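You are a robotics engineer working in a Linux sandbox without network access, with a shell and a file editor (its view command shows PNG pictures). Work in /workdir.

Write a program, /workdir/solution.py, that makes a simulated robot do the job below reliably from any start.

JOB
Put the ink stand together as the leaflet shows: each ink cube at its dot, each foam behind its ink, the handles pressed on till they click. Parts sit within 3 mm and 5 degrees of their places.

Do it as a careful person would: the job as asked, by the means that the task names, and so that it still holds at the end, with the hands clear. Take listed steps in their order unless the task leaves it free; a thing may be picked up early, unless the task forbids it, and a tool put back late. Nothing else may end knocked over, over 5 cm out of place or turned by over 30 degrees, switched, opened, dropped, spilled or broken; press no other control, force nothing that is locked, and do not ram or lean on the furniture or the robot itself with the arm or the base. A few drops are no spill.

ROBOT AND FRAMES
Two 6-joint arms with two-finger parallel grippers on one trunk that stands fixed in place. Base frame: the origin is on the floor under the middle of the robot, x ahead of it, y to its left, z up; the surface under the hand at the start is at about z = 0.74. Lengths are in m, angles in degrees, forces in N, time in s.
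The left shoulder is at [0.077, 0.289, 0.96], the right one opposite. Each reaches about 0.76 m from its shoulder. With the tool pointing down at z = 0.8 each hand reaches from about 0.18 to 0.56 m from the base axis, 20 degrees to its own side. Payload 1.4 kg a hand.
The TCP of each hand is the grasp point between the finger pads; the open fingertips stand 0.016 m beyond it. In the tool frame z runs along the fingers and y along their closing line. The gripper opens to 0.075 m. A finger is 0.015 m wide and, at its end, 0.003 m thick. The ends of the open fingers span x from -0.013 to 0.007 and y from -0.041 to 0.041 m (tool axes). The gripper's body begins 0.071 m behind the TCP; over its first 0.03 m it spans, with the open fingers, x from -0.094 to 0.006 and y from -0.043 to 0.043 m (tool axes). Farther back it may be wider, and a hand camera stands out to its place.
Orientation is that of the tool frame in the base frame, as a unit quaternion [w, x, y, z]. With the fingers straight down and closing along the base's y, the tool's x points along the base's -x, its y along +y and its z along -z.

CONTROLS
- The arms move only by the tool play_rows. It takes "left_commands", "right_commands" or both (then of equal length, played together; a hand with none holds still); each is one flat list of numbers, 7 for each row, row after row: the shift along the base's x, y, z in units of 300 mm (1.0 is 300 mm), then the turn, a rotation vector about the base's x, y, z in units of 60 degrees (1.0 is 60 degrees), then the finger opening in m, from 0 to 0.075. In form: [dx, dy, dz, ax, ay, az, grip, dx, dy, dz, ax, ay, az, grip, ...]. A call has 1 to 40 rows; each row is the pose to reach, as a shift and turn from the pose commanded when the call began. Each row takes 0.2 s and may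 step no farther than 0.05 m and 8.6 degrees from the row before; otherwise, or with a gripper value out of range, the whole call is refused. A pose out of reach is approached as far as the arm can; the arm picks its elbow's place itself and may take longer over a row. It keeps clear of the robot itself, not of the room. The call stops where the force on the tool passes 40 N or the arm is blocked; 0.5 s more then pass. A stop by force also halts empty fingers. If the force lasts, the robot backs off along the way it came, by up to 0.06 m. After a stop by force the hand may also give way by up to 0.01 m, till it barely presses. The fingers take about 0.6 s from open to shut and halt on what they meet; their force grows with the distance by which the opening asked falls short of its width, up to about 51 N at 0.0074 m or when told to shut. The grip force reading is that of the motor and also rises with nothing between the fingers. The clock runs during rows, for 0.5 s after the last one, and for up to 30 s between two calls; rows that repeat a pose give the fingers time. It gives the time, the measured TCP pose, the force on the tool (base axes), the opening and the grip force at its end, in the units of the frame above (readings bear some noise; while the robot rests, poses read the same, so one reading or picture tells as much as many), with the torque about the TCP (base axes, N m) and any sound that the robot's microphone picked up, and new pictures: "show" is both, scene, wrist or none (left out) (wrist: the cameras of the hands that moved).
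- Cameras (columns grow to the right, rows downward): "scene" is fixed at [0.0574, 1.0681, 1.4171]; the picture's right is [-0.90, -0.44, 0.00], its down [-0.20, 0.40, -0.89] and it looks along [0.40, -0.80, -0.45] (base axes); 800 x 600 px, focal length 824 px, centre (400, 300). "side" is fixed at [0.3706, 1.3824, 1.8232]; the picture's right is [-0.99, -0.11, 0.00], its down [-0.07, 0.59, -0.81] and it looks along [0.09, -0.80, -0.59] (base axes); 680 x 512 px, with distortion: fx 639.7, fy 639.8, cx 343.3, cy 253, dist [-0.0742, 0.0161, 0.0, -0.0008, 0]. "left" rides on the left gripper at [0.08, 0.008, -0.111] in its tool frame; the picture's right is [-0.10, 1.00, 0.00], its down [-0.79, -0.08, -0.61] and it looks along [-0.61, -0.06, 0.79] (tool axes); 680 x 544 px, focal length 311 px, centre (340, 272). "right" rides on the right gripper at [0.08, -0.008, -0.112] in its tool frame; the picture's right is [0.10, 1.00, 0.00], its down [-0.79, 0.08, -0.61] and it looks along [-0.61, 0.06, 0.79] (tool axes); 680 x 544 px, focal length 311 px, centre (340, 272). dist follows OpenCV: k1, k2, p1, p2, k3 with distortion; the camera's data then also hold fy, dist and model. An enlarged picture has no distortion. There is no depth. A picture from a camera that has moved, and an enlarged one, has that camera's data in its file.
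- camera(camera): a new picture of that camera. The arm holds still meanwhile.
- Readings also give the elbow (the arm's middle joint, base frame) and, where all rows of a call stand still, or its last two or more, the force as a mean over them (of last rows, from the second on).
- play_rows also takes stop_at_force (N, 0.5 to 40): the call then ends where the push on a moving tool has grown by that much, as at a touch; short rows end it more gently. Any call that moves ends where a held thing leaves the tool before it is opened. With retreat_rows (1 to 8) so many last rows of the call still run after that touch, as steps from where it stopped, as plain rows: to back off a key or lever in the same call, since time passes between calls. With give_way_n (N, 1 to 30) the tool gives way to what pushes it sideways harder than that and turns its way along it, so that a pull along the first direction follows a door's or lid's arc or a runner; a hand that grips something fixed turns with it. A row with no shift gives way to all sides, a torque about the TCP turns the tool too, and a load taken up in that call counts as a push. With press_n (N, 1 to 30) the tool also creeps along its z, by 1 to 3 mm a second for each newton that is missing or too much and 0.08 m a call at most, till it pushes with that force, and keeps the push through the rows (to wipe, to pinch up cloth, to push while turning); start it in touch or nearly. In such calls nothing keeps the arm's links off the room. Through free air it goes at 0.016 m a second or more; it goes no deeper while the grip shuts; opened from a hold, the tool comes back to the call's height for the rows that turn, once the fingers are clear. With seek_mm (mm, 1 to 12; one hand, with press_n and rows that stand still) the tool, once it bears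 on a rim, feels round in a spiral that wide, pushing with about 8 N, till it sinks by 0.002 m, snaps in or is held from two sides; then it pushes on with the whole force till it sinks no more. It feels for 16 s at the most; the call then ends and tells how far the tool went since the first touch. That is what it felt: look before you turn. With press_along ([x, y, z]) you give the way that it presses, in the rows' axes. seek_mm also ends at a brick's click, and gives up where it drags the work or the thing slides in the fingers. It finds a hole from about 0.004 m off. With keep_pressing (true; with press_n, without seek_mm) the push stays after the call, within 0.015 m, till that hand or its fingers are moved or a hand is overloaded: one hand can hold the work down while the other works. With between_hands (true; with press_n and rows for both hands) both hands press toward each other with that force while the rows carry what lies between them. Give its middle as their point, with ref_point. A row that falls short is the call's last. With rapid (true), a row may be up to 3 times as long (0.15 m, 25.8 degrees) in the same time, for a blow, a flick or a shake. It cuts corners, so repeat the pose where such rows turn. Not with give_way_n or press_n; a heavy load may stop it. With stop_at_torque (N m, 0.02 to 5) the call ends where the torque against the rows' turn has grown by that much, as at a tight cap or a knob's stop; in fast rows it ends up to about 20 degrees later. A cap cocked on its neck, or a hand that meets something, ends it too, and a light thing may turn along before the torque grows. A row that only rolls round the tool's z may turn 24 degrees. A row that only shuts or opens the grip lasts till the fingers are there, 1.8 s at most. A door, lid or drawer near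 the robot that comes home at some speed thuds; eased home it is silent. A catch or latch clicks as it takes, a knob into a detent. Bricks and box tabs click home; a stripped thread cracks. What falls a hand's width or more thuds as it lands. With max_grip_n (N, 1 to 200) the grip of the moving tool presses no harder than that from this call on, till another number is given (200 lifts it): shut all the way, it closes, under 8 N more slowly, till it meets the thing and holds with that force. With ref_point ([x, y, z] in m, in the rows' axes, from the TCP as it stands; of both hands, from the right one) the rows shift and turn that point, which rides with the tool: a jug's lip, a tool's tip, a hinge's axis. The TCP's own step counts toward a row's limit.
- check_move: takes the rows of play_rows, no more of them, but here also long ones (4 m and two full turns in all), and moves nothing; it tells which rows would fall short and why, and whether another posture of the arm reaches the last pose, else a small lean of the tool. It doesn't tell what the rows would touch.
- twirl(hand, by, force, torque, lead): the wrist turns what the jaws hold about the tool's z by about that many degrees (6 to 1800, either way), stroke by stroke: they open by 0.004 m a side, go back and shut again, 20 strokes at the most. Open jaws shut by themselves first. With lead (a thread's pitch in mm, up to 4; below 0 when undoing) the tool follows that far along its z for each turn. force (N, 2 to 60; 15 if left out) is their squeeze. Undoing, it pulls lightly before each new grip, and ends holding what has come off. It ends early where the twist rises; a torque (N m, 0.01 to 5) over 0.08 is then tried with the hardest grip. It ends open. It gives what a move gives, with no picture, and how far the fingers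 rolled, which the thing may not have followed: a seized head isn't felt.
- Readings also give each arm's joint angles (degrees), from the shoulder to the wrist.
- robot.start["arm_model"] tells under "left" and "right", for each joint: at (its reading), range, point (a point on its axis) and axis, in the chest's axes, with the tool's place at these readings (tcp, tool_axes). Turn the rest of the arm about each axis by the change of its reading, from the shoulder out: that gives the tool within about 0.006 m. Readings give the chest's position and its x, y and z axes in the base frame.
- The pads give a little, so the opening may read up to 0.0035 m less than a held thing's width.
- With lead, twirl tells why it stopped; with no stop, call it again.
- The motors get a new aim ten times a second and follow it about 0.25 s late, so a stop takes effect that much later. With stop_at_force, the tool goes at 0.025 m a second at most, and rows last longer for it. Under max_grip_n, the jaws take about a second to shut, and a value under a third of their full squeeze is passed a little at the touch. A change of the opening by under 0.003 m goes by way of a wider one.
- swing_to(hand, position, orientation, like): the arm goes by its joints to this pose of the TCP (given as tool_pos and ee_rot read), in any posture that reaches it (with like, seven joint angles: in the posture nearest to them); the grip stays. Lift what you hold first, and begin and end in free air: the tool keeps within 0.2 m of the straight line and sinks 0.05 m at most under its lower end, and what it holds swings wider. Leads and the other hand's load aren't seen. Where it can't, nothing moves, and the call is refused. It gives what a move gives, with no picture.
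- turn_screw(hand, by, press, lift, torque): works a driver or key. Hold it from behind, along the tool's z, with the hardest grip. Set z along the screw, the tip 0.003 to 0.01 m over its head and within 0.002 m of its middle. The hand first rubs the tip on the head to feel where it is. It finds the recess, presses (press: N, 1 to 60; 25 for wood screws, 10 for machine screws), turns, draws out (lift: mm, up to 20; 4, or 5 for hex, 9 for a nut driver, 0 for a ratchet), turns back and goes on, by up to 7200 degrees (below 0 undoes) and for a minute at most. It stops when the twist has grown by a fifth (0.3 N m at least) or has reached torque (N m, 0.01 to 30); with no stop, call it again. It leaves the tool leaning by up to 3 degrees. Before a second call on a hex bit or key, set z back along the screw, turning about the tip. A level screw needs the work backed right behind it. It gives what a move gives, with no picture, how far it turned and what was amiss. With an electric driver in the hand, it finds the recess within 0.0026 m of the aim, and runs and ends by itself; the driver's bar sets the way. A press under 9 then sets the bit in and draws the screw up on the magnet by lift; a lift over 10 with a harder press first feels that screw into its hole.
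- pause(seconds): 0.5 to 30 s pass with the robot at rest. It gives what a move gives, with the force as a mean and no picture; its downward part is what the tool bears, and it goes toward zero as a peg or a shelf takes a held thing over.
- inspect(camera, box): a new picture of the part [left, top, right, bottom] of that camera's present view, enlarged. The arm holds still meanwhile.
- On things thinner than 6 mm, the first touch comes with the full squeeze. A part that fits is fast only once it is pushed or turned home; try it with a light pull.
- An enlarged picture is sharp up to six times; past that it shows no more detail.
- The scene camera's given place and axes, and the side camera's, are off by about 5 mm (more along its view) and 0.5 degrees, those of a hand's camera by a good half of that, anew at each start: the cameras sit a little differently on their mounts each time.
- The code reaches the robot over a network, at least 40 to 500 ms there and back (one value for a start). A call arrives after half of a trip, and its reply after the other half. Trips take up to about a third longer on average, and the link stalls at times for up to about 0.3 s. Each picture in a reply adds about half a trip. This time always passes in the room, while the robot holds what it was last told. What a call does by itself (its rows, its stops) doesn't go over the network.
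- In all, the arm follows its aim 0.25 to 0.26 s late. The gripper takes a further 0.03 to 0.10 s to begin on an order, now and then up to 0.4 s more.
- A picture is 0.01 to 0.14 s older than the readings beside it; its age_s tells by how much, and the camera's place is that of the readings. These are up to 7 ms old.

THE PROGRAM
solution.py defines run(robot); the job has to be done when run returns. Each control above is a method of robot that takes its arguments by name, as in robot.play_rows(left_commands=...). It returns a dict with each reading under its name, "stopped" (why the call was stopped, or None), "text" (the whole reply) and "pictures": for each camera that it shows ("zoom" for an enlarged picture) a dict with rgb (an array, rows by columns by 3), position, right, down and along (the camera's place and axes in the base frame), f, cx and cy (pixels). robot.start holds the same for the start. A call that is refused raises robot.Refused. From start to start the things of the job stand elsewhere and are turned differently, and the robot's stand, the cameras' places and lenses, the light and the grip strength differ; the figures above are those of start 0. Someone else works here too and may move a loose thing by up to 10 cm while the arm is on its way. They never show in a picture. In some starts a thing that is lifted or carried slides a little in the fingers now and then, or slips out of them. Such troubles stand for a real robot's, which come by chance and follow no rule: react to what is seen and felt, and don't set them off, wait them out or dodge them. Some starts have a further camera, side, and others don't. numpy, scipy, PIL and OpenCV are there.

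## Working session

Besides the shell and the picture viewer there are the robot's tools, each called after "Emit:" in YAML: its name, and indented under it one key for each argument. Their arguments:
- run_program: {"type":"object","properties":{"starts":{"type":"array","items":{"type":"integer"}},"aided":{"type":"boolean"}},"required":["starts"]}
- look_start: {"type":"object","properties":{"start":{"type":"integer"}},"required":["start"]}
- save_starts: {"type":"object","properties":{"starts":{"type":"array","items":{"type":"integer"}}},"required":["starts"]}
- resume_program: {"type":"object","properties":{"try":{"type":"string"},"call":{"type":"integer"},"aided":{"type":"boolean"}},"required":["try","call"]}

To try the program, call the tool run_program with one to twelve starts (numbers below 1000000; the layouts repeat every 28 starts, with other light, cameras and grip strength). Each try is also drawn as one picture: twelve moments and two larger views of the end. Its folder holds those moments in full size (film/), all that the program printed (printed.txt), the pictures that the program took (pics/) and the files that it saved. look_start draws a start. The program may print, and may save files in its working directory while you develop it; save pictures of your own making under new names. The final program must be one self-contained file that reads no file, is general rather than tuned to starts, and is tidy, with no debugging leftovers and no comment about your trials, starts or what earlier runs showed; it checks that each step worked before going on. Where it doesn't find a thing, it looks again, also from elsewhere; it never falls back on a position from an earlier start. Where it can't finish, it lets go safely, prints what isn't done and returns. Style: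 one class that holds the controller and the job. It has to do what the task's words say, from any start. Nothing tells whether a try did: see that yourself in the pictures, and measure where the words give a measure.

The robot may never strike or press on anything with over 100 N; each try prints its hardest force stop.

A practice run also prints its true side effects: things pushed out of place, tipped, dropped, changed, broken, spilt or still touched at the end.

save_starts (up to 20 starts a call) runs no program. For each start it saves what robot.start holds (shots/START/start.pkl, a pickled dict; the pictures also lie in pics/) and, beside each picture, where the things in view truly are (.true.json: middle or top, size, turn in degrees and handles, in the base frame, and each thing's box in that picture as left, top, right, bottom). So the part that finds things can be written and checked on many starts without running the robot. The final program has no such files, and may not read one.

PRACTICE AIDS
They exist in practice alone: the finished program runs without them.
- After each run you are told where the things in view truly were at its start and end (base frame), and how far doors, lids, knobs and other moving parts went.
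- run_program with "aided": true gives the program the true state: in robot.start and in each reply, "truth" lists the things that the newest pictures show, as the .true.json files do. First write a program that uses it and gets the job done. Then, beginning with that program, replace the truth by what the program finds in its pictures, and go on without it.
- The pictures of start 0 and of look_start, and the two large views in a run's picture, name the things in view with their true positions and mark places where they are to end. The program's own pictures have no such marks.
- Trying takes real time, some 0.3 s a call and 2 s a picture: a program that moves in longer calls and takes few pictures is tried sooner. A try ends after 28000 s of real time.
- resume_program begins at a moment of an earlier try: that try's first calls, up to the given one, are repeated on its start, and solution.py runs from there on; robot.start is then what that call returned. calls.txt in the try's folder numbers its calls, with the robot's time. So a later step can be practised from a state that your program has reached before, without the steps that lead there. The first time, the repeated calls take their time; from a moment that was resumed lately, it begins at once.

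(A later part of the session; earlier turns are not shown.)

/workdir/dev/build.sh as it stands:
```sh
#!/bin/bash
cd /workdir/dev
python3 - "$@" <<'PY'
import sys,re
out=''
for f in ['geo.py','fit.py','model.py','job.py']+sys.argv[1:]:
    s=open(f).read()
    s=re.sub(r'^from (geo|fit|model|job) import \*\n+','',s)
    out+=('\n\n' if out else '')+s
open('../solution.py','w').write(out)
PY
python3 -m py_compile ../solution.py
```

```bash
cd /workdir/dev; cp ../solution.py /workdir/dev/solution_logging_037.py; ./build.sh; wc -l ../solution.py; awk 'length>120' ../solution.py | wc -l; diff <(head -c 1000000 ../solution.py) solution_logging_037.py | head -20; cat x6.py; sed -n 1,330p ../solution.py
```

```text
1797 ../solution.py
0
1797a1798,1904
> 
> 
> import pickle, time, os
> _log=open('log.txt','w')
> def log(*a):
>     print(*a,file=_log,flush=True)
> def f6(v):
>     v=np.asarray(v);return '['+' '.join(f'{x*1000:.1f}' for x in v[:3])+' | '+' '.join(f'{x:.1f}' for x in np.degrees(v[3:]))+']'
> def fp(p):
>     import warnings;warnings.simplefilter('ignore')
>     e=Rotation.from_matrix(p[:3,:3]).as_euler('ZYX',degrees=True)
>     return '('+' '.join(f'{x*1000:.1f}' for x in p[:3,3])+' | '+' '.join(f'{x:.1f}' for x in e)+')'
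> def overlay(view,camera,bodies,others):
>     im=view.rgb[...,::-1].copy();im=(255*(im/255.)**.7).astype(np.uint8)
>     rows,px,n,l=image_lines(view,camera,visible_lines(camera,bodies,others))
>     for p in px: cv2.circle(im,tuple(np.round(p*16).astype(int)),10,(0,255,255),-1,cv2.LINE_AA,4)
>     return im
> _ti=Trouble.__init__
> def _logged(s,m): log(' * TROUBLE',m);_ti(s,m)
class Dropper(Probe):
    armed=False;kinds=('handle',);share=0.7
    def insert(s,arm):
        p=arm.held
        if not hasattr(s,'rng'): s.rng=np.random.default_rng(int(abs(s.state['left_tool_pos'][0])*1e6)+s.calls)
        s.armed=p.kind in s.kinds and not getattr(p,'dropped',False) and s.rng.random()<s.share
        p.dropped=True
        return super().insert(arm)
    def play(s,arm,aims,**kw):
        if not s.armed: return super().play(arm,aims,**kw)
        s.armed=False;k=int(s.rng.integers(1,len(aims)));p=arm.held
        aims=(aims+[aims[-1]]*3)[:k+3]
        rows=[np.r_[gap(arm.aim,a)/ROW_UNITS,0 if i<k else min(.075,(p.width+14)*MM)] for i,a in enumerate(aims)]
        s.call('play_rows',**{f'{arm.hand}_commands':np.ravel(rows).tolist()},max_grip_n=200)
        arm.aim=s.reading(arm);log(' * DROP',p.kind,'row',k,fp(s.tool(arm)@p.grasp))
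        raise Trouble('dropped on purpose')
    def search_for(s,part):
        n=s.n;t=time.process_time()
        try: super().search_for(part)
        finally:
            log(' * search',part.kind,'LOST' if part.lost else 'found',f'looks {n+1}-{s.n} cpu={time.process_time()-t:.0f}','ASKEW' if part.doubt is ASKEW else '',fp(part.pose))
def run(robot):
    Dropper(robot).run()
"""Put the ink stand together: ink cubes, uprights, bar, foams, and last the handles.

The arms are soft and read their place poorly, so the hands' cameras guide the work. The outlines of
the kit, of the fingers and of the part in hand are laid on the edges in each picture. That tells
where the hand truly is, where the parts lie, how a part sits in the grip, and whether it has gone
into its seat. A part that no hand can both take and seat goes by way of a stop on the table.
"""

import itertools
import re
from contextlib import suppress
from types import SimpleNamespace as Record

import cv2
import numpy as np
from scipy.spatial import ConvexHull
from scipy.spatial.transform import Rotation

MM = 0.001
X, Y, Z = np.eye(3)


# ---------------------------------------------------------------- poses (4 x 4)

def frame(position=(0, 0, 0), yaw=0.0, pitch=0.0, roll=0.0):
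    pose = np.eye(4)
    pose[:3, :3] = Rotation.from_euler("ZYX", [yaw, pitch, roll], degrees=True).as_matrix()
    pose[:3, 3] = position
    return pose


def inv(pose):
    out = np.eye(4)
    out[:3, :3] = pose[:3, :3].T
    out[:3, 3] = -pose[:3, :3].T @ pose[:3, 3]
    return out


def apply(pose, points):
    return np.asarray(points) @ pose[:3, :3].T + pose[:3, 3]


def shifted(pose, shift):
    out = pose.copy()
    out[:3, 3] += shift
    return out


def step_pose(step):
    """Pose from a shift and a rotation vector."""
    pose = np.eye(4)
    pose[:3, :3] = Rotation.from_rotvec(step[3:]).as_matrix()
    pose[:3, 3] = step[:3]
    return pose


def gap(start, end):
    """Shift and rotation vector from one pose to another, in the outer frame's axes."""
    turn = Rotation.from_matrix(end[:3, :3] @ start[:3, :3].T).as_rotvec()
    return np.r_[end[:3, 3] - start[:3, 3], turn]


def moved(pose, step):
    """The pose after a shift and a turn about its own origin, in the outer frame's axes."""
    out = shifted(pose, step[:3])
    out[:3, :3] = Rotation.from_rotvec(step[3:]).as_matrix() @ pose[:3, :3]
    return out


def yaw_of(pose):
    return np.degrees(np.arctan2(pose[1, 0], pose[0, 0]))


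def tilt_of(pose):
    return np.degrees(np.arccos(np.clip(pose[2, 2], -1, 1)))


def unit(vectors):
    return vectors / (np.linalg.norm(vectors, axis=-1, keepdims=True) + 1e-12)


def spread(shift_mm, turn_deg):
    """Standard deviations of a pose, from millimetres and degrees."""
    return np.r_[np.broadcast_to(shift_mm, 3) * MM, np.radians(np.broadcast_to(turn_deg, 3))]


# ---------------------------------------------------------------- shapes (given in mm)
# A shape has edge samples, samples of its turned sides, and convex solids.
# Edge row: point, tangent, normals of both faces, rounding radius, length, tone.
# Side row: radius, height, radial and upward normal, length, tone.
# Tone: +1 where the shape is darker than what is seen beside it, -1 lighter, 0 either.

def edge_rows(points, tangents, first, second, radius, length, tone):
    rows = np.zeros((len(points), 15))
    rows[:, 0:3], rows[:, 3:6] = np.asarray(points) * MM, tangents
    rows[:, 6:9], rows[:, 9:12] = first, second
    rows[:, 12:] = radius * MM, length * MM, tone
    return rows


def line(start, end, first, second, radius=0.0, tone=0, pitch=3.0):
    start, end = np.array(start, float), np.array(end, float)
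    length = np.linalg.norm(end - start)
    count = max(2, round(length / pitch))
    part = (np.arange(count)[:, None] + 0.5) / count
    return edge_rows(start + part * (end - start), unit(end - start), first, second,
                     radius, length / count, tone)


def circle(centre, radius, first, second, tone=0, pitch=2.5):
    """A level circle; the faces' normals are given as (radial, upward)."""
    count = round(2 * np.pi * radius / pitch)
    angle = 2 * np.pi * np.arange(count) / count
    out = np.c_[np.cos(angle), np.sin(angle), np.zeros(count)]
    return edge_rows(np.array(centre) + radius * out, np.cross(Z, out), first[0] * out + first[1] * Z,
                     second[0] * out + second[1] * Z, 0, pitch / 2, tone)


def solid(points):
    points = np.array(points, float) * MM
    planes = np.unique(ConvexHull(points).equations.round(9), axis=0)
    return Record(points=points, planes=planes)


def shape(edges=(), sides=(), solids=()):
    return Record(edges=np.vstack([np.zeros((0, 15)), *edges]),
                  sides=np.vstack([np.zeros((0, 6)), *sides]), solids=list(solids))


def joined(*shapes):
    return shape([s.edges for s in shapes], [s.sides for s in shapes],
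                 [piece for s in shapes for piece in s.solids])


def block(centre, size, radius=0.0, tone=0, pitch=3.0):
    centre, half, axes = np.array(centre, float), np.array(size) / 2, np.eye(3)
    edges = []
    for along, (a, b) in enumerate([(1, 2), (0, 2), (0, 1)]):
        for sign_a, sign_b in itertools.product((-1, 1), repeat=2):
            first, second = sign_a * axes[a], sign_b * axes[b]
            middle = centre + (first + second) * (half - radius)
            reach = axes[along] * (half - radius - 0.5)
            edges.append(line(middle - reach, middle + reach, first, second, radius, tone, pitch))
    corners = centre + np.array(list(itertools.product((-1, 1), repeat=3))) * half
    return shape(edges, solids=[solid(corners)])


def square_rim(centre, half_x, half_y):
    """The mouth of a rectangular hole in a level face."""
    edges = []
    for out, along, half, reach in ((X, Y, half_x, half_y), (Y, X, half_y, half_x)):
        for sign in (-1, 1):
            middle = np.array(centre) + sign * half * out
            edges.append(line(middle - (reach - 0.7) * along, middle + (reach - 0.7) * along,
                              Z, -sign * out, tone=-1, pitch=2.0))
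    return shape(edges)


def turned(profile, pieces, sharp=(), tone=0):
    """A body of revolution from (radius, height) points; pieces are its convex runs."""
    profile = np.array(profile, float)
    run = np.diff(profile, axis=0)
    normals = np.vstack([(0, -1), unit(run)[:, ::-1] * (1, -1), (0, 1)])
    edges, sides = [], []
    for i, (radius, height) in enumerate(profile):
        below, above = normals[i], normals[i + 1]
        if below[0] * above[1] - below[1] * above[0] > 0:
            ring = circle((0, 0, height), radius, below, above, tone)
            ring[:, 12] = 0 if i in sharp else 0.01 * MM
            edges.append(ring)
    for start, way, normal in zip(profile, run, normals[1:]):
        length = np.linalg.norm(way)
        count = max(1, round(length / 2.0))
        for part in (np.arange(count) + 0.5) / count:
            sides.append([*(start + part * way) * MM, *normal, length / count * MM, tone])
    angle = np.linspace(0, 2 * np.pi, 12, endpoint=False)
    solids = [solid([(r * np.cos(a), r * np.sin(a), h) for r, h in profile[first:last + 1] for a in angle])
              for first, last in pieces]
    return shape(edges, sides, solids)


def outline(form, eye):
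    """Points, tangents, outward ways, lengths and tones of the lines that show from eye."""
    e = form.edges
    sight = unit(eye - e[:, :3])
    first, second = (np.sum(e[:, k:k + 3] * sight, 1) > 0.02 for k in (6, 9))
    bulge = e[:, 6:9] + e[:, 9:12]
    out = unit(np.cross(e[:, 3:6], sight))
    crease = first & second
    # Across a crease, "outward" is the way to the steeper of the two faces.
    steep = np.where(np.abs(e[:, 8:9]) < np.abs(e[:, 11:12]), e[:, 6:9], e[:, 9:12])
    out *= np.sign(np.sum(out * np.where(crease[:, None], steep, bulge), 1, keepdims=True) + 1e-9)
    keep = (first ^ second) | (crease & (e[:, 12] == 0))
    tone = np.where(crease & (e[:, 14] > 0), 0, e[:, 14])
    parts = [np.c_[e[:, :3] + e[:, 12:13] * out, e[:, 3:6], out, e[:, 13], tone][keep]]
    radius, height, radial, upward, length, tone = form.sides.T
    cosine = (radial * radius - upward * (eye[2] - height)) / (radial * np.hypot(*eye[:2]) + 1e-12)
    for sign in (-1, 1):
        angle = np.arctan2(eye[1], eye[0]) + sign * np.arccos(np.clip(cosine, -1, 1))
        c, s = np.cos(angle), np.sin(angle)
        parts.append(np.c_[radius * c, radius * s, height, -upward * c, -upward * s, radial,
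                           radial * c, radial * s, upward, length, tone][np.abs(cosine) < 0.9])
    return np.vstack(parts)


def hidden(points, eye, planes, margin):
    """Which points lie behind or in a convex solid grown by margin, as seen from eye."""
    at_eye = planes[:, :3] @ eye + planes[:, 3] - margin
    slope = (points - eye) @ planes[:, :3].T
    with np.errstate(divide="ignore", invalid="ignore"):
        cross = -at_eye / slope
    enter = np.where(slope < 0, cross, 0).max(1)
    leave = np.where(slope > 0, cross, 1).min(1)
    return np.maximum(enter, 0) < np.minimum(leave, 1)


# ---------------------------------------------------------------- pictures

def project(view, camera, points):
    local = apply(inv(camera), points)
    return local[..., :2] / np.maximum(local[..., 2:], 1e-3) * view.f + view.centre


def make_view(picture):
    camera = np.eye(4)
    axes = np.array([picture["right"], picture["down"], picture["along"]], float).T
    camera[:3, :3] = Rotation.from_matrix(axes).as_matrix()
    camera[:3, 3] = picture["position"]
    rgb = np.ascontiguousarray(picture["rgb"])
    return Record(rgb=rgb, smooth=cv2.GaussianBlur(rgb.astype(np.float32), (0, 0), 0.8), told=camera,
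                  f=float(picture["f"]), centre=np.array([picture["cx"], picture["cy"]]) - 0.5, maps={})


def sample(image, pixels):
    """Bilinear values of an image at an array (n, m, 2) of pixels."""
    pixels = pixels.astype(np.float32)
    chunks = [cv2.remap(image, pixels[i:i + 30000, :, 0], pixels[i:i + 30000, :, 1], cv2.INTER_LINEAR,
                        borderMode=cv2.BORDER_REPLICATE) for i in range(0, len(pixels), 30000)]
    return np.concatenate(chunks)


def visible_lines(camera, bodies, others):
    """The unhidden outline samples of bodies, in the outer frame, each with its body's index."""
    rows = []
    for index, body in enumerate(bodies):
        part = outline(body.shape, apply(inv(body.pose), camera[:3, 3]))
        turn = body.pose[:3, :3].T
        rows.append(np.c_[apply(body.pose, part[:, :3]), part[:, 3:6] @ turn, part[:, 6:9] @ turn,
                          part[:, 9:], np.full(len(part), index)])
    rows = np.vstack(rows)
    rows = rows[apply(inv(camera), rows[:, :3])[:, 2] > 0.03]
    lifted = rows[:, :3] + 0.7 * MM * unit(camera[:3, 3] - rows[:, :3])
    seen = np.ones(len(rows), bool)
    for index, body in enumerate([*bodies, *others]):
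        back = inv(body.pose)
        points, eye = apply(back, lifted), apply(back, camera[:3, 3])
        own = rows[:, 11] == index
        for piece in body.shape.solids:
            if own.any():
                seen[own] &= ~hidden(points[own], eye, piece.planes, -0.9 * MM)
            test = seen & ~own
            seen[test] &= ~hidden(points[test], eye, piece.planes, body.blind)
    return rows[seen]


def image_lines(view, camera, rows, border=4):
    """The samples that fall in a view, with their pixels and image directions."""
    pixel = project(view, camera, rows[:, :3])
    along = project(view, camera, rows[:, :3] + rows[:, 3:6] * rows[:, 9:10]) - pixel
    length = np.linalg.norm(along, axis=1)
    normal = unit(along)[:, ::-1] * (1, -1)
    outward = project(view, camera, rows[:, :3] + 0.1 * MM * rows[:, 6:9]) - pixel
    normal *= np.sign(np.sum(normal * outward, 1, keepdims=True) + 1e-12)
    size = np.array(view.rgb.shape[1::-1])
    keep = np.all((pixel > border) & (pixel < size - 1 - border), 1) & (length > 0.3)
    return rows[keep], pixel[keep], normal[keep], length[keep]


def edge_offsets(view, pixel, normal, length, tone, reach):
    """The three strongest edges within reach pixels along each normal: offsets and strengths."""
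    steps = np.arange(-reach - 2, reach + 3)
    across = pixel[:, None] + steps[None, :, None] * normal[:, None]
    along = (normal[:, ::-1] * (1, -1) * np.clip(length / 3, 0.5, 4)[:, None])[:, None]
    profile = sum(sample(view.smooth, across + k * along) for k in (-1, -0.5, 0, 0.5, 1)) / 5
    slope = (profile[:, 2:] - profile[:, :-2]) / 2
    power = np.linalg.norm(slope, axis=2)
    left, middle, right = power[:, :-2], power[:, 1:-1], power[:, 2:]
    strength = middle / (profile[:, 2:-2].mean(2) + 25)
    strength *= np.where(tone[:, None] * slope[:, 1:-1].sum(2) < 0, 0.25, 1)
    strength *= (middle > left) & (middle >= right)
    offset = steps[2:-2] + 0.5 * (left - right) / np.minimum(left - 2 * middle + right, -1e-6)
    best = np.argsort(-strength, axis=1)[:, :3]
    return np.take_along_axis(offset, best, 1), np.take_along_axis(strength, best, 1)


# ---------------------------------------------------------------- finding shapes in pictures

def edge_maps(view, blur):
    """For eight directions, how near each pixel lies to an edge that runs that way (0 to 1)."""
    if blur in view.maps:
        return view.maps[blur]
    smooth = cv2.GaussianBlur(view.smooth, (0, 0), 0.8)
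    level = smooth.mean(2) + 25
    gx, gy = (cv2.Sobel(smooth, cv2.CV_32F, *order) / 8 for order in ((1, 0), (0, 1)))
    xx, xy, yy = (gx * gx).sum(2), (gx * gy).sum(2), (gy * gy).sum(2)
    maps = []
    for angle in np.arange(8) * np.pi / 8:
        c, s = float(np.cos(angle)), float(np.sin(angle))
        across = np.sqrt(np.maximum(c * c * xx + 2 * c * s * xy + s * s * yy, 0))
        along = np.sqrt(np.maximum(s * s * xx - 2 * c * s * xy + c * c * yy, 0))
        power = np.maximum(across - 1.2 * along, 0) / level
        power = power ** 2 / (power ** 2 + 0.04 ** 2)
        if blur > 1:
            power = cv2.dilate(power, np.ones((2 * (blur // 2) + 1,) * 2))
        maps.append(cv2.GaussianBlur(power, (0, 0), 0.3 + blur / 2))
    view.maps[blur] = np.pad(np.array(maps), ((0, 0), (1, 1), (1, 1)))
    return view.maps[blur]


def edge_score(maps, pixel, normal):
    """Mean edge evidence of sets of samples; the last but one axis runs over a set."""
    way = np.round(np.arctan2(normal[..., 1], normal[..., 0]) * 8 / np.pi).astype(int) % 8
    column = np.clip(np.round(pixel[..., 0]).astype(int) + 1, 0, maps.shape[2] - 1)
    row = np.clip(np.round(pixel[..., 1]).astype(int) + 1, 0, maps.shape[1] - 1)
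    return maps[way, row, column].mean(-1)


def thinned(length, count):
    """Indices of about count samples that lie evenly along the outline in the picture."""
    run = np.cumsum(np.minimum(length, 12))
```

Emit:
run_program:
  starts: [61,62,63,64,65,66,67,68,69,70,71,72]
  aided: false

```text
start 61: the program ran to its end; ended at 593 s after 477 calls; force stops 0; side effects: none; picture: runs/038_start61/film.png
truly, at the start (base frame, m): beech upright middle [0.49, 0.295, 0.785], turned -90.0 degrees; beech upright middle [0.49, 0.375, 0.785], turned -90.0 degrees; well bar middle [0.605, 0.327, 0.765], turned -90.0 degrees; mint green ink cube middle [0.483, -0.161, 0.76], turned -72.0 degrees; mint green blending foam middle [0.535, -0.216, 0.756], turned -90.0 degrees; teal ink cube middle [0.47, -0.216, 0.76], turned -90.0 degrees; teal blending foam middle [0.535, -0.08, 0.756], turned -90.0 degrees; blue ink cube middle [0.47, -0.08, 0.76], turned -90.0 degrees; blue blending foam middle [0.535, -0.148, 0.756], turned -90.0 degrees; beech handle middle [0.6, -0.08, 0.78], turned -90.0 degrees; beech handle middle [0.6, -0.148, 0.78], turned -90.0 degrees; beech handle middle [0.6, -0.216, 0.78], turned -90.0 degrees; ink stand base middle [0.492, 0.095, 0.76], turned -90.0 degrees; ink project board middle [0.565, 0.095, 0.751], turned -90.0 degrees
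truly, at the end (base frame, m): beech upright middle [0.527, -0.007, 0.793], turned -91.0 degrees; beech upright middle [0.528, 0.197, 0.793], turned -90.0 degrees; well bar middle [0.527, 0.095, 0.822], turned -90.0 degrees; mint green ink cube middle [0.46, 0.155, 0.772], turned -90.0 degrees; mint green blending foam middle [0.529, 0.156, 0.83], turned -91.0 degrees; teal ink cube middle [0.459, 0.096, 0.772], turned -90.0 degrees; teal blending foam middle [0.528, 0.096, 0.83], turned -91.0 degrees; blue ink cube middle [0.46, 0.036, 0.772], turned -90.0 degrees; blue blending foam middle [0.527, 0.036, 0.83], turned -45.0 degrees; beech handle middle [0.529, 0.156, 0.87], turned -90.0 degrees; beech handle middle [0.528, 0.096, 0.87], turned -60.0 degrees; beech handle middle [0.527, 0.036, 0.87], turned -76.0 degrees; ink stand base middle [0.492, 0.095, 0.76], turned -90.0 degrees; teal tea towel middle [0.507, 0.607, 0.749], its own corners [[0.405, 0.729, 0.741], [0.416, 0.485, 0.741], [0.596, 0.482, 0.742], [0.607, 0.727, 0.741]], 53% lying open; ink project board middle [0.565, 0.095, 0.751], turned -90.0 degrees
The ink stand is together.

start 62: the program ran to its end; ended at 694 s after 445 calls; force stops 0; side effects: none; picture: runs/038_start62/film.png
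truly, at the start (base frame, m): beech upright middle [0.49, 0.245, 0.785], turned -90.0 degrees; beech upright middle [0.49, 0.325, 0.785], turned -90.0 degrees; well bar middle [0.605, 0.277, 0.765], turned -90.0 degrees; mint green ink cube middle [0.47, -0.198, 0.76], turned -90.0 degrees; mint green blending foam middle [0.55, -0.273, 0.756], turned -163.0 degrees; teal ink cube middle [0.47, -0.266, 0.76], turned -90.0 degrees; teal blending foam middle [0.535, -0.13, 0.756], turned -90.0 degrees; blue ink cube middle [0.47, -0.13, 0.76], turned -90.0 degrees; blue blending foam middle [0.535, -0.198, 0.756], turned -90.0 degrees; beech handle middle [0.6, -0.13, 0.78], turned -90.0 degrees; beech handle middle [0.6, -0.181, 0.78], turned -27.0 degrees; beech handle middle [0.6, -0.266, 0.78], turned -90.0 degrees; ink stand base middle [0.492, 0.045, 0.76], turned -90.0 degrees; ink project board middle [0.565, 0.045, 0.751], turned -90.0 degrees
truly, at the end (base frame, m): beech upright middle [0.527, -0.057, 0.793], turned -90.0 degrees; beech upright middle [0.528, 0.147, 0.793], turned -90.0 degrees; well bar middle [0.527, 0.045, 0.822], turned -90.0 degrees; mint green ink cube middle [0.459, 0.105, 0.772], turned -90.0 degrees; mint green blending foam middle [0.527, 0.106, 0.83], turned -133.0 degrees; teal ink cube middle [0.459, 0.045, 0.772], turned -90.0 degrees; teal blending foam middle [0.527, 0.047, 0.83], turned -103.0 degrees; blue ink cube middle [0.46, -0.015, 0.772], turned -90.0 degrees; blue blending foam middle [0.527, -0.014, 0.83], turned -90.0 degrees; beech handle middle [0.527, 0.106, 0.87], turned -45.0 degrees; beech handle middle [0.527, 0.047, 0.87], turned 3.0 degrees; beech handle middle [0.527, -0.014, 0.87], turned -90.0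 degrees; teal tea towel middle [0.507, 0.557, 0.749], its own corners [[0.405, 0.679, 0.741], [0.416, 0.435, 0.741], [0.596, 0.432, 0.742], [0.607, 0.677, 0.741]], 53% lying open; ink stand base middle [0.492, 0.045, 0.76], turned -90.0 degrees
The ink stand is together.

start 63: the program ran to its end; ended at 669 s after 425 calls; force stops 0; side effects: none; picture: runs/038_start63/film.png
truly, at the start (base frame, m): beech upright middle [0.49, 0.245, 0.785], turned -90.0 degrees; beech upright middle [0.49, 0.325, 0.785], turned -90.0 degrees; well bar middle [0.605, 0.277, 0.765], turned -90.0 degrees; mint green ink cube middle [0.483, -0.19, 0.76], turned -62.0 degrees; mint green blending foam middle [0.535, -0.266, 0.756], turned -90.0 degrees; teal ink cube middle [0.47, -0.266, 0.76], turned -90.0 degrees; teal blending foam middle [0.535, -0.13, 0.756], turned -90.0 degrees; blue ink cube middle [0.47, -0.13, 0.76], turned -90.0 degrees; blue blending foam middle [0.535, -0.198, 0.756], turned -90.0 degrees; beech handle middle [0.6, -0.13, 0.78], turned -90.0 degrees; beech handle middle [0.6, -0.198, 0.78], turned -90.0 degrees; beech handle middle [0.6, -0.266, 0.78], turned -90.0 degrees; ink stand base middle [0.492, 0.045, 0.76], turned -90.0 degrees; ink project board middle [0.565, 0.045, 0.751], turned -90.0 degrees
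truly, at the end (base frame, m): beech upright middle [0.527, -0.057, 0.793], turned -89.0 degrees; beech upright middle [0.527, 0.147, 0.793], turned -90.0 degrees; well bar middle [0.527, 0.045, 0.822], turned -90.0 degrees; mint green ink cube middle [0.46, 0.105, 0.772], turned -90.0 degrees; mint green blending foam middle [0.526, 0.106, 0.83], turned -44.0 degrees; teal ink cube middle [0.461, 0.046, 0.772], turned -90.0 degrees; teal blending foam middle [0.527, 0.046, 0.83], turned -120.0 degrees; blue ink cube middle [0.46, -0.014, 0.772], turned -90.0 degrees; blue blending foam middle [0.528, -0.014, 0.83], turned -46.0 degrees; beech handle middle [0.526, 0.106, 0.87], turned -89.0 degrees; beech handle middle [0.527, 0.046, 0.87], turned -60.0 degrees; beech handle middle [0.528, -0.014, 0.87], turned -75.0 degrees; teal tea towel middle [0.507, 0.557, 0.749], its own corners [[0.405, 0.679, 0.741], [0.416, 0.435, 0.741], [0.596, 0.432, 0.742], [0.607, 0.677, 0.741]], 53% lying open; ink stand base middle [0.492, 0.045, 0.76], turned -90.0 degrees
The ink stand is together.

start 64: the program ran to its end; ended at 634 s after 437 calls; force stops 0; side effects: none; picture: runs/038_start64/film.png
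truly, at the start (base frame, m): beech upright middle [0.49, 0.195, 0.785], turned -90.0 degrees; beech upright middle [0.49, 0.275, 0.785], turned -90.0 degrees; well bar middle [0.605, 0.227, 0.765], turned -90.0 degrees; mint green ink cube middle [0.47, -0.248, 0.76], turned -90.0 degrees; mint green blending foam middle [0.535, -0.316, 0.756], turned -90.0 degrees; teal ink cube middle [0.451, -0.317, 0.76], turned -163.0 degrees; teal blending foam middle [0.535, -0.18, 0.756], turned -90.0 degrees; blue ink cube middle [0.465, -0.164, 0.76], turned -2.0 degrees; blue blending foam middle [0.535, -0.248, 0.756], turned -90.0 degrees; beech handle middle [0.591, -0.181, 0.78], turned 52.0 degrees; beech handle middle [0.6, -0.248, 0.78], turned -90.0 degrees; beech handle middle [0.6, -0.316, 0.78], turned -90.0 degrees; ink stand base middle [0.492, -0.005, 0.76], turned -90.0 degrees; ink project board middle [0.565, -0.005, 0.751], turned -90.0 degrees
truly, at the end (base frame, m): beech upright middle [0.528, -0.107, 0.793], turned -90.0 degrees; beech upright middle [0.527, 0.097, 0.793], turned -90.0 degrees; well bar middle [0.527, -0.005, 0.822], turned -90.0 degrees; mint green ink cube middle [0.46, 0.055, 0.772], turned -90.0 degrees; mint green blending foam middle [0.526, 0.056, 0.83], turned -39.0 degrees; teal ink cube middle [0.461, -0.004, 0.772], turned -180.0 degrees; teal blending foam middle [0.527, -0.004, 0.83], turned -75.0 degrees; blue ink cube middle [0.46, -0.065, 0.772], turned -89.0 degrees; blue blending foam middle [0.528, -0.065, 0.83], turned -90.0 degrees; beech handle middle [0.526, 0.056, 0.87], turned 83.0 degrees; beech handle middle [0.527, -0.004, 0.87], turned -75.0 degrees; beech handle middle [0.528, -0.065, 0.87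], turned -60.0 degrees; teal tea towel middle [0.507, 0.507, 0.749], its own corners [[0.405, 0.629, 0.741], [0.416, 0.385, 0.741], [0.596, 0.382, 0.742], [0.607, 0.627, 0.741]], 53% lying open; ink stand base middle [0.492, -0.005, 0.76], turned -90.0 degrees
The ink stand is together.

start 65: the program ran to its end; ended at 646 s after 426 calls; force stops 0; side effects: none; picture: runs/038_start65/film.png
truly, at the start (base frame, m): beech upright middle [0.49, 0.245, 0.785], turned -90.0 degrees; beech upright middle [0.49, 0.325, 0.785], turned -90.0 degrees; well bar middle [0.605, 0.277, 0.765], turned -90.0 degrees; mint green ink cube middle [0.47, -0.198, 0.76], turned -90.0 degrees; mint green blending foam middle [0.535, -0.266, 0.756], turned -90.0 degrees; teal ink cube middle [0.454, -0.283, 0.76], turned 175.0 degrees; teal blending foam middle [0.535, -0.13, 0.756], turned -90.0 degrees; blue ink cube middle [0.47, -0.13, 0.76], turned -90.0 degrees; blue blending foam middle [0.535, -0.198, 0.756], turned -90.0 degrees; beech handle middle [0.6, -0.13, 0.78], turned -90.0 degrees; beech handle middle [0.6, -0.198, 0.78], turned -90.0 degrees; beech handle middle [0.6, -0.266, 0.78], turned -90.0 degrees; ink stand base middle [0.492, 0.045, 0.76], turned -90.0 degrees; ink project board middle [0.565, 0.045, 0.751], turned -90.0 degrees
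truly, at the end (base frame, m): beech upright middle [0.527, -0.057, 0.793], turned -90.0 degrees; beech upright middle [0.527, 0.147, 0.793], turned -90.0 degrees; well bar middle [0.526, 0.046, 0.822], turned -90.0 degrees; mint green ink cube middle [0.46, 0.106, 0.772], turned -90.0 degrees; mint green blending foam middle [0.527, 0.105, 0.83], turned -58.0 degrees; teal ink cube middle [0.459, 0.046, 0.772], turned 180.0 degrees; teal blending foam middle [0.527, 0.047, 0.83], turned -110.0 degrees; blue ink cube middle [0.46, -0.015, 0.772], turned -90.0 degrees; blue blending foam middle [0.526, -0.014, 0.83], turned -93.0 degrees; beech handle middle [0.527, 0.105, 0.87], turned -45.0 degrees; beech handle middle [0.527, 0.047, 0.87], turned -75.0 degrees; beech handle middle [0.526, -0.014, 0.87], turned -60.0 degrees; teal tea towel middle [0.507, 0.557, 0.749], its own corners [[0.405, 0.679, 0.741], [0.416, 0.435, 0.741], [0.596, 0.432, 0.742], [0.607, 0.677, 0.741]], 53% lying open; ink stand base middle [0.492, 0.045, 0.76], turned -90.0 degrees
Trying again: the left arm was stopped: stopped in row 5 (left hand): the held thing left the tool; the commanded pose is now the measured one.
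The ink stand is together.

start 66: the program ran to its end; ended at 638 s after 496 calls; force stops 0; side effects: none; picture: runs/038_start66/film.png
truly, at the start (base frame, m): beech upright middle [0.49, 0.295, 0.785], turned -90.0 degrees; beech upright middle [0.49, 0.375, 0.785], turned -90.0 degrees; well bar middle [0.605, 0.327, 0.765], turned -90.0 degrees; mint green ink cube middle [0.47, -0.148, 0.76], turned -90.0 degrees; mint green blending foam middle [0.523, -0.231, 0.756], turned -47.0 degrees; teal ink cube middle [0.47, -0.216, 0.76], turned -90.0 degrees; teal blending foam middle [0.535, -0.08, 0.756], turned -90.0 degrees; blue ink cube middle [0.47, -0.08, 0.76], turned -90.0 degrees; blue blending foam middle [0.537, -0.13, 0.756], turned -173.0 degrees; beech handle middle [0.6, -0.08, 0.78], turned -90.0 degrees; beech handle middle [0.6, -0.148, 0.78], turned -90.0 degrees; beech handle middle [0.6, -0.216, 0.78], turned -90.0 degrees; ink stand base middle [0.492, 0.095, 0.76], turned -90.0 degrees; ink project board middle [0.565, 0.095, 0.751], turned -90.0 degrees
truly, at the end (base frame, m): beech upright middle [0.528, -0.007, 0.793], turned -91.0 degrees; beech upright middle [0.528, 0.197, 0.793], turned -91.0 degrees; well bar middle [0.528, 0.096, 0.822], turned -90.0 degrees; mint green ink cube middle [0.46, 0.154, 0.772], turned -89.0 degrees; mint green blending foam middle [0.529, 0.156, 0.83], turned -47.0 degrees; teal ink cube middle [0.46, 0.095, 0.772], turned -89.0 degrees; teal blending foam middle [0.528, 0.097, 0.83], turned -103.0 degrees; blue ink cube middle [0.46, 0.036, 0.772], turned -91.0 degrees; blue blending foam middle [0.528, 0.037, 0.83], turned -123.0 degrees; beech handle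 middle [0.529, 0.156, 0.87], turned -120.0 degrees; beech handle middle [0.528, 0.097, 0.87], turned -59.0 degrees; beech handle middle [0.528, 0.037, 0.87], turned -60.0 degrees; ink stand base middle [0.492, 0.095, 0.76], turned -90.0 degrees; teal tea towel middle [0.507, 0.607, 0.749], its own corners [[0.405, 0.729, 0.741], [0.416, 0.485, 0.741], [0.596, 0.482, 0.742], [0.607, 0.727, 0.741]], 53% lying open; ink project board middle [0.565, 0.095, 0.751], turned -90.0 degrees
The ink stand is together.

start 67: the program ran to its end; ended at 631 s after 493 calls; force stops 0; side effects: none; picture: runs/038_start67/film.png
truly, at the start (base frame, m): beech upright middle [0.49, 0.295, 0.785], turned -90.0 degrees; beech upright middle [0.49, 0.375, 0.785], turned -90.0 degrees; well bar middle [0.605, 0.327, 0.765], turned -90.0 degrees; mint green ink cube middle [0.47, -0.148, 0.76], turned -90.0 degrees; mint green blending foam middle [0.541, -0.205, 0.756], turned -67.0 degrees; teal ink cube middle [0.47, -0.216, 0.76], turned -90.0 degrees; teal blending foam middle [0.535, -0.08, 0.756], turned -90.0 degrees; blue ink cube middle [0.47, -0.08, 0.76], turned -90.0 degrees; blue blending foam middle [0.535, -0.148, 0.756], turned -90.0 degrees; beech handle middle [0.6, -0.08, 0.78], turned -90.0 degrees; beech handle middle [0.6, -0.148, 0.78], turned -90.0 degrees; beech handle middle [0.6, -0.216, 0.78], turned -90.0 degrees; ink stand base middle [0.492, 0.095, 0.76], turned -90.0 degrees; ink project board middle [0.565, 0.095, 0.751], turned -90.0 degrees
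truly, at the end (base frame, m): beech upright middle [0.527, -0.007, 0.793], turned -90.0 degrees; beech upright middle [0.527, 0.197, 0.793], turned -90.0 degrees; well bar middle [0.527, 0.095, 0.822], turned -90.0 degrees; mint green ink cube middle [0.46, 0.155, 0.772], turned -90.0 degrees; mint green blending foam middle [0.527, 0.155, 0.83], turned -62.0 degrees; teal ink cube middle [0.461, 0.096, 0.772], turned -90.0 degrees; teal blending foam middle [0.527, 0.097, 0.83], turned -89.0 degrees; blue ink cube middle [0.461, 0.035, 0.772], turned -91.0 degrees; blue blending foam middle [0.526, 0.037, 0.83], turned -43.0 degrees; beech handle middle [0.527, 0.155, 0.87], turned -105.0 degrees; beech handle middle [0.527, 0.097, 0.87], turned -45.0 degrees; beech handle middle [0.526, 0.037, 0.87], turned -60.0 degrees; ink stand base middle [0.492, 0.095, 0.76], turned -90.0 degrees; teal tea towel middle [0.507, 0.607, 0.749], its own corners [[0.405, 0.729, 0.741], [0.416, 0.485, 0.741], [0.596, 0.482, 0.742], [0.607, 0.727, 0.741]], 53% lying open; ink project board middle [0.565, 0.095, 0.751], turned -90.0 degrees
The ink stand is together.

start 68: the program ran to its end; ended at 683 s after 464 calls; force stops 0; side effects: none; picture: runs/038_start68/film.png
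truly, at the start (base frame, m): beech upright middle [0.49, 0.245, 0.785], turned -90.0 degrees; beech upright middle [0.49, 0.325, 0.785], turned -90.0 degrees; well bar middle [0.605, 0.277, 0.765], turned -90.0 degrees; mint green ink cube middle [0.47, -0.198, 0.76], turned -90.0 degrees; mint green blending foam middle [0.535, -0.266, 0.756], turned -90.0 degrees; teal ink cube middle [0.47, -0.266, 0.76], turned -90.0 degrees; teal blending foam middle [0.535, -0.13, 0.756], turned -90.0 degrees; blue ink cube middle [0.461, -0.12, 0.76], turned 75.0 degrees; blue blending foam middle [0.535, -0.198, 0.756], turned -90.0 degrees; beech handle middle [0.611, -0.139, 0.78], turned -39.0 degrees; beech handle middle [0.6, -0.198, 0.78], turned -90.0 degrees; beech handle middle [0.6, -0.266, 0.78], turned -90.0 degrees; ink stand base middle [0.492, 0.045, 0.76], turned -90.0 degrees; ink project board middle [0.565, 0.045, 0.751], turned -90.0 degrees
truly, at the end (base frame, m): beech upright middle [0.527, -0.057, 0.793], turned -90.0 degrees; beech upright middle [0.528, 0.147, 0.793], turned -90.0 degrees; well bar middle [0.527, 0.046, 0.822], turned -90.0 degrees; mint green ink cube middle [0.461, 0.106, 0.772], turned -90.0 degrees; mint green blending foam middle [0.528, 0.107, 0.83], turned -58.0 degrees; teal ink cube middle [0.459, 0.044, 0.772], turned -90.0 degrees; teal blending foam middle [0.527, 0.047, 0.83], turned -101.0 degrees; blue ink cube middle [0.46, -0.014, 0.772], turned 0.0 degrees; blue blending foam middle [0.527, -0.013, 0.83], turned -45.0 degrees; beech handle middle [0.528, 0.107, 0.87], turned 32.0 degrees; beech handle middle [0.527, 0.047, 0.87], turned -60.0 degrees; beech handle middle [0.527, -0.013, 0.87], turned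 -75.0 degrees; teal tea towel middle [0.507, 0.557, 0.749], its own corners [[0.405, 0.679, 0.741], [0.416, 0.435, 0.741], [0.596, 0.432, 0.742], [0.607, 0.677, 0.741]], 53% lying open; ink stand base middle [0.492, 0.045, 0.76], turned -90.0 degrees
Trying again: the foam isn't where it was.
The ink stand is together.

start 69: the program ran to its end; ended at 638 s after 431 calls; force stops 0; side effects: none; picture: runs/038_start69/film.png
truly, at the start (base frame, m): beech upright middle [0.49, 0.145, 0.785], turned -90.0 degrees; beech upright middle [0.49, 0.225, 0.785], turned -90.0 degrees; well bar middle [0.605, 0.177, 0.765], turned -90.0 degrees; mint green ink cube middle [0.475, -0.311, 0.76], turned 89.0 degrees; mint green blending foam middle [0.535, -0.366, 0.756], turned -90.0 degrees; teal ink cube middle [0.47, -0.366, 0.76], turned -90.0 degrees; teal blending foam middle [0.546, -0.211, 0.756], turned -116.0 degrees; blue ink cube middle [0.47, -0.23, 0.76], turned -90.0 degrees; blue blending foam middle [0.535, -0.298, 0.756], turned -90.0 degrees; beech handle middle [0.6, -0.23, 0.78], turned -90.0 degrees; beech handle middle [0.6, -0.298, 0.78], turned -90.0 degrees; beech handle middle [0.6, -0.366, 0.78], turned -90.0 degrees; ink stand base middle [0.492, -0.055, 0.76], turned -90.0 degrees; ink project board middle [0.565, -0.055, 0.751], turned -90.0 degrees
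truly, at the end (base frame, m): beech upright middle [0.527, -0.157, 0.793], turned -90.0 degrees; beech upright middle [0.528, 0.047, 0.793], turned -89.0 degrees; well bar middle [0.528, -0.055, 0.822], turned -90.0 degrees; mint green ink cube middle [0.459, 0.005, 0.772], turned 90.0 degrees; mint green blending foam middle [0.529, 0.006, 0.83], turned -75.0 degrees; teal ink cube middle [0.461, -0.055, 0.772], turned -90.0 degrees; teal blending foam middle [0.528, -0.054, 0.83], turned -176.0 degrees; blue ink cube middle [0.461, -0.115, 0.772], turned -90.0 degrees; blue blending foam middle [0.528, -0.114, 0.83], turned -90.0 degrees; beech handle middle [0.529, 0.006, 0.87], turned -75.0 degrees; beech handle middle [0.528, -0.054, 0.87], turned -60.0 degrees; beech handle middle [0.528, -0.114, 0.87], turned -90.0 degrees; teal tea towel middle [0.507, 0.457, 0.749], its own corners [[0.405, 0.579, 0.741], [0.416, 0.335, 0.741], [0.596, 0.332, 0.743], [0.607, 0.577, 0.741]], 53% lying open; ink stand base middle [0.492, -0.055, 0.76], turned -90.0 degrees
The ink stand is together.

start 70: the program ran to its end; ended at 751 s after 454 calls; force stops 0; side effects: none; picture: runs/038_start70/film.png
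truly, at the start (base frame, m): beech upright middle [0.49, 0.195, 0.785], turned -90.0 degrees; beech upright middle [0.49, 0.275, 0.785], turned -90.0 degrees; well bar middle [0.605, 0.227, 0.765], turned -90.0 degrees; mint green ink cube middle [0.47, -0.248, 0.76], turned -90.0 degrees; mint green blending foam middle [0.535, -0.316, 0.756], turned -90.0 degrees; teal ink cube middle [0.47, -0.316, 0.76], turned -90.0 degrees; teal blending foam middle [0.519, -0.176, 0.756], turned 86.0 degrees; blue ink cube middle [0.47, -0.18, 0.76], turned -90.0 degrees; blue blending foam middle [0.535, -0.248, 0.756], turned -90.0 degrees; beech handle middle [0.603, -0.164, 0.78], turned 127.0 degrees; beech handle middle [0.6, -0.248, 0.78], turned -90.0 degrees; beech handle middle [0.589, -0.304, 0.78], turned -104.0 degrees; ink stand base middle [0.492, -0.005, 0.76], turned -90.0 degrees; ink project board middle [0.565, -0.005, 0.751], turned -90.0 degrees
truly, at the end (base frame, m): beech upright middle [0.527, -0.107, 0.793], turned -90.0 degrees; beech upright middle [0.527, 0.097, 0.793], turned -90.0 degrees; well bar middle [0.527, -0.005, 0.822], turned -90.0 degrees; mint green ink cube middle [0.46, 0.055, 0.772], turned -90.0 degrees; mint green blending foam middle [0.527, 0.056, 0.83], turned -74.0 degrees; teal ink cube middle [0.46, -0.004, 0.772], turned -90.0 degrees; teal blending foam middle [0.526, -0.005, 0.83], turned 27.0 degrees; blue ink cube middle [0.46, -0.065, 0.772], turned -89.0 degrees; blue blending foam middle [0.526, -0.065, 0.83], turned -89.0 degrees; beech handle middle [0.527, 0.056, 0.87], turned 143.0 degrees; beech handle middle [0.526, -0.005, 0.87], turned -60.0 degrees; beech handle middle [0.526, -0.065, 0.87],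 turned -104.0 degrees; teal tea towel middle [0.507, 0.507, 0.749], its own corners [[0.405, 0.629, 0.741], [0.416, 0.385, 0.741], [0.596, 0.382, 0.742], [0.607, 0.627, 0.741]], 53% lying open; ink stand base middle [0.492, -0.005, 0.76], turned -90.0 degrees
The ink stand is together.

start 71: the program ran to its end; ended at 583 s after 446 calls; force stops 0; side effects: none; picture: runs/038_start71/film.png
truly, at the start (base frame, m): beech upright middle [0.49, 0.245, 0.785], turned -90.0 degrees; beech upright middle [0.49, 0.325, 0.785], turned -90.0 degrees; well bar middle [0.605, 0.277, 0.765], turned -90.0 degrees; mint green ink cube middle [0.47, -0.198, 0.76], turned -90.0 degrees; mint green blending foam middle [0.533, -0.252, 0.756], turned 13.0 degrees; teal ink cube middle [0.47, -0.266, 0.76], turned -90.0 degrees; teal blending foam middle [0.535, -0.13, 0.756], turned -90.0 degrees; blue ink cube middle [0.47, -0.13, 0.76], turned -90.0 degrees; blue blending foam middle [0.535, -0.198, 0.756], turned -90.0 degrees; beech handle middle [0.6, -0.13, 0.78], turned -90.0 degrees; beech handle middle [0.6, -0.198, 0.78], turned -90.0 degrees; beech handle middle [0.6, -0.266, 0.78], turned -90.0 degrees; ink stand base middle [0.492, 0.045, 0.76], turned -90.0 degrees; ink project board middle [0.565, 0.045, 0.751], turned -90.0 degrees
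truly, at the end (base frame, m): beech upright middle [0.527, -0.057, 0.793], turned -90.0 degrees; beech upright middle [0.527, 0.147, 0.793], turned -90.0 degrees; well bar middle [0.527, 0.044, 0.822], turned -90.0 degrees; mint green ink cube middle [0.461, 0.106, 0.772], turned -90.0 degrees; mint green blending foam middle [0.527, 0.106, 0.83], turned 40.0 degrees; teal ink cube middle [0.459, 0.045, 0.772], turned -90.0 degrees; teal blending foam middle [0.527, 0.046, 0.83], turned -124.0 degrees; blue ink cube middle [0.459, -0.014, 0.772], turned -89.0 degrees; blue blending foam middle [0.528, -0.014, 0.83], turned -46.0 degrees; beech handle middle [0.527, 0.106, 0.87], turned -105.0 degrees; beech handle middle [0.527, 0.046, 0.87], turned -60.0 degrees; beech handle middle [0.528, -0.014, 0.87], turned -75.0 degrees; teal tea towel middle [0.507, 0.557, 0.749], its own corners [[0.405, 0.679, 0.741], [0.416, 0.435, 0.741], [0.596, 0.432, 0.741], [0.607, 0.677, 0.741]], 53% lying open; ink stand base middle [0.492, 0.045, 0.76], turned -90.0 degrees
The ink stand is together.

start 72: the program ran to its end; ended at 619 s after 425 calls; force stops 0; side effects: none; picture: runs/038_start72/film.png
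truly, at the start (base frame, m): beech upright middle [0.49, 0.195, 0.785], turned -90.0 degrees; beech upright middle [0.49, 0.275, 0.785], turned -90.0 degrees; well bar middle [0.605, 0.227, 0.765], turned -90.0 degrees; mint green ink cube middle [0.47, -0.248, 0.76], turned -90.0 degrees; mint green blending foam middle [0.535, -0.316, 0.756], turned -90.0 degrees; teal ink cube middle [0.484, -0.302, 0.76], turned 75.0 degrees; teal blending foam middle [0.535, -0.18, 0.756], turned -90.0 degrees; blue ink cube middle [0.47, -0.18, 0.76], turned -90.0 degrees; blue blending foam middle [0.535, -0.248, 0.756], turned -90.0 degrees; beech handle middle [0.6, -0.18, 0.78], turned -90.0 degrees; beech handle middle [0.6, -0.248, 0.78], turned -90.0 degrees; beech handle middle [0.6, -0.316, 0.78], turned -90.0 degrees; ink stand base middle [0.492, -0.005, 0.76], turned -90.0 degrees; ink project board middle [0.565, -0.005, 0.751], turned -90.0 degrees
truly, at the end (base frame, m): beech upright middle [0.527, -0.107, 0.793], turned -90.0 degrees; beech upright middle [0.527, 0.098, 0.793], turned -90.0 degrees; well bar middle [0.527, -0.005, 0.822], turned -90.0 degrees; mint green ink cube middle [0.461, 0.055, 0.772], turned -90.0 degrees; mint green blending foam middle [0.527, 0.056, 0.83], turned -75.0 degrees; teal ink cube middle [0.459, -0.005, 0.772], turned 0.0 degrees; teal blending foam middle [0.527, -0.004, 0.83], turned -60.0 degrees; blue ink cube middle [0.459, -0.064, 0.772], turned -90.0 degrees; blue blending foam middle [0.528, -0.065, 0.83], turned -89.0 degrees; beech handle middle [0.527, 0.056, 0.87], turned -75.0 degrees; beech handle middle [0.527, -0.004, 0.87], turned -75.0 degrees; beech handle middle [0.528, -0.065, 0.87], turned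 -90.0 degrees; teal tea towel middle [0.506, 0.507, 0.749], its own corners [[0.404, 0.629, 0.741], [0.416, 0.385, 0.741], [0.596, 0.383, 0.742], [0.606, 0.628, 0.741]], 53% lying open; ink stand base middle [0.492, -0.005, 0.76], turned -90.0 degrees
The ink stand is together.
```

View /workdir/runs/038_start65/film.png

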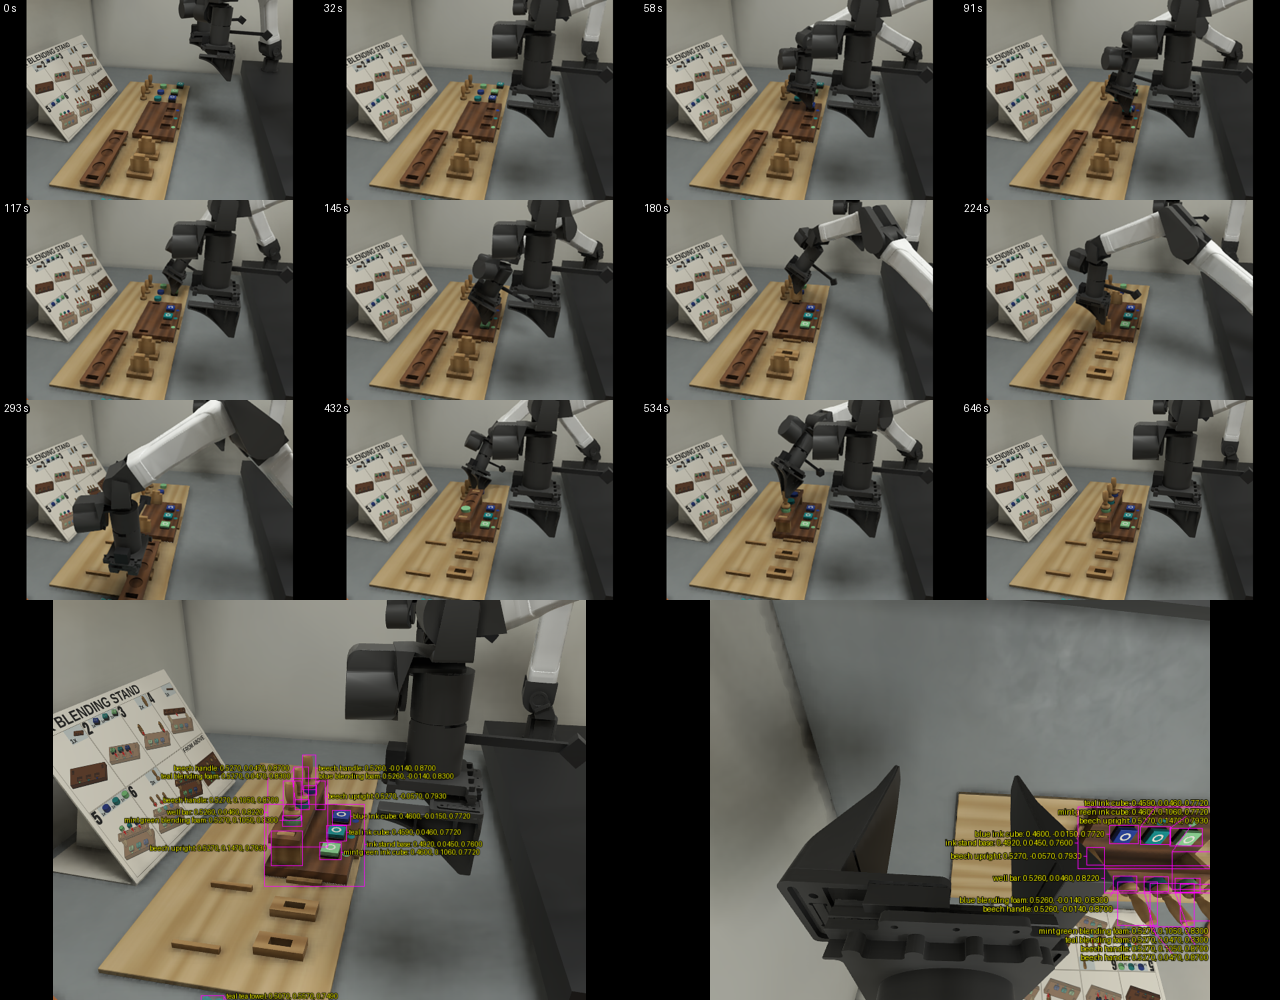

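```bash
cd /workdir/runs/038_start65; ls; cat printed.txt; grep -n -i -B4 -A12 "left the tool" calls.txt | cut -c1-260; ls pics | wc -l; ls film
```

```text
calls.txt
film
film.png
pics
printed.txt
solution.py
Trying again: the left arm was stopped: stopped in row 5 (left hand): the held thing left the tool; the commanded pose is now the measured one.
The ink stand is together.
402
00_0s.png
01_32s.png
02_58s.png
03_91s.png
04_117s.png
05_145s.png
06_180s.png
07_224s.png
08_293s.png
09_432s.png
10_534s.png
11_646s.png
```

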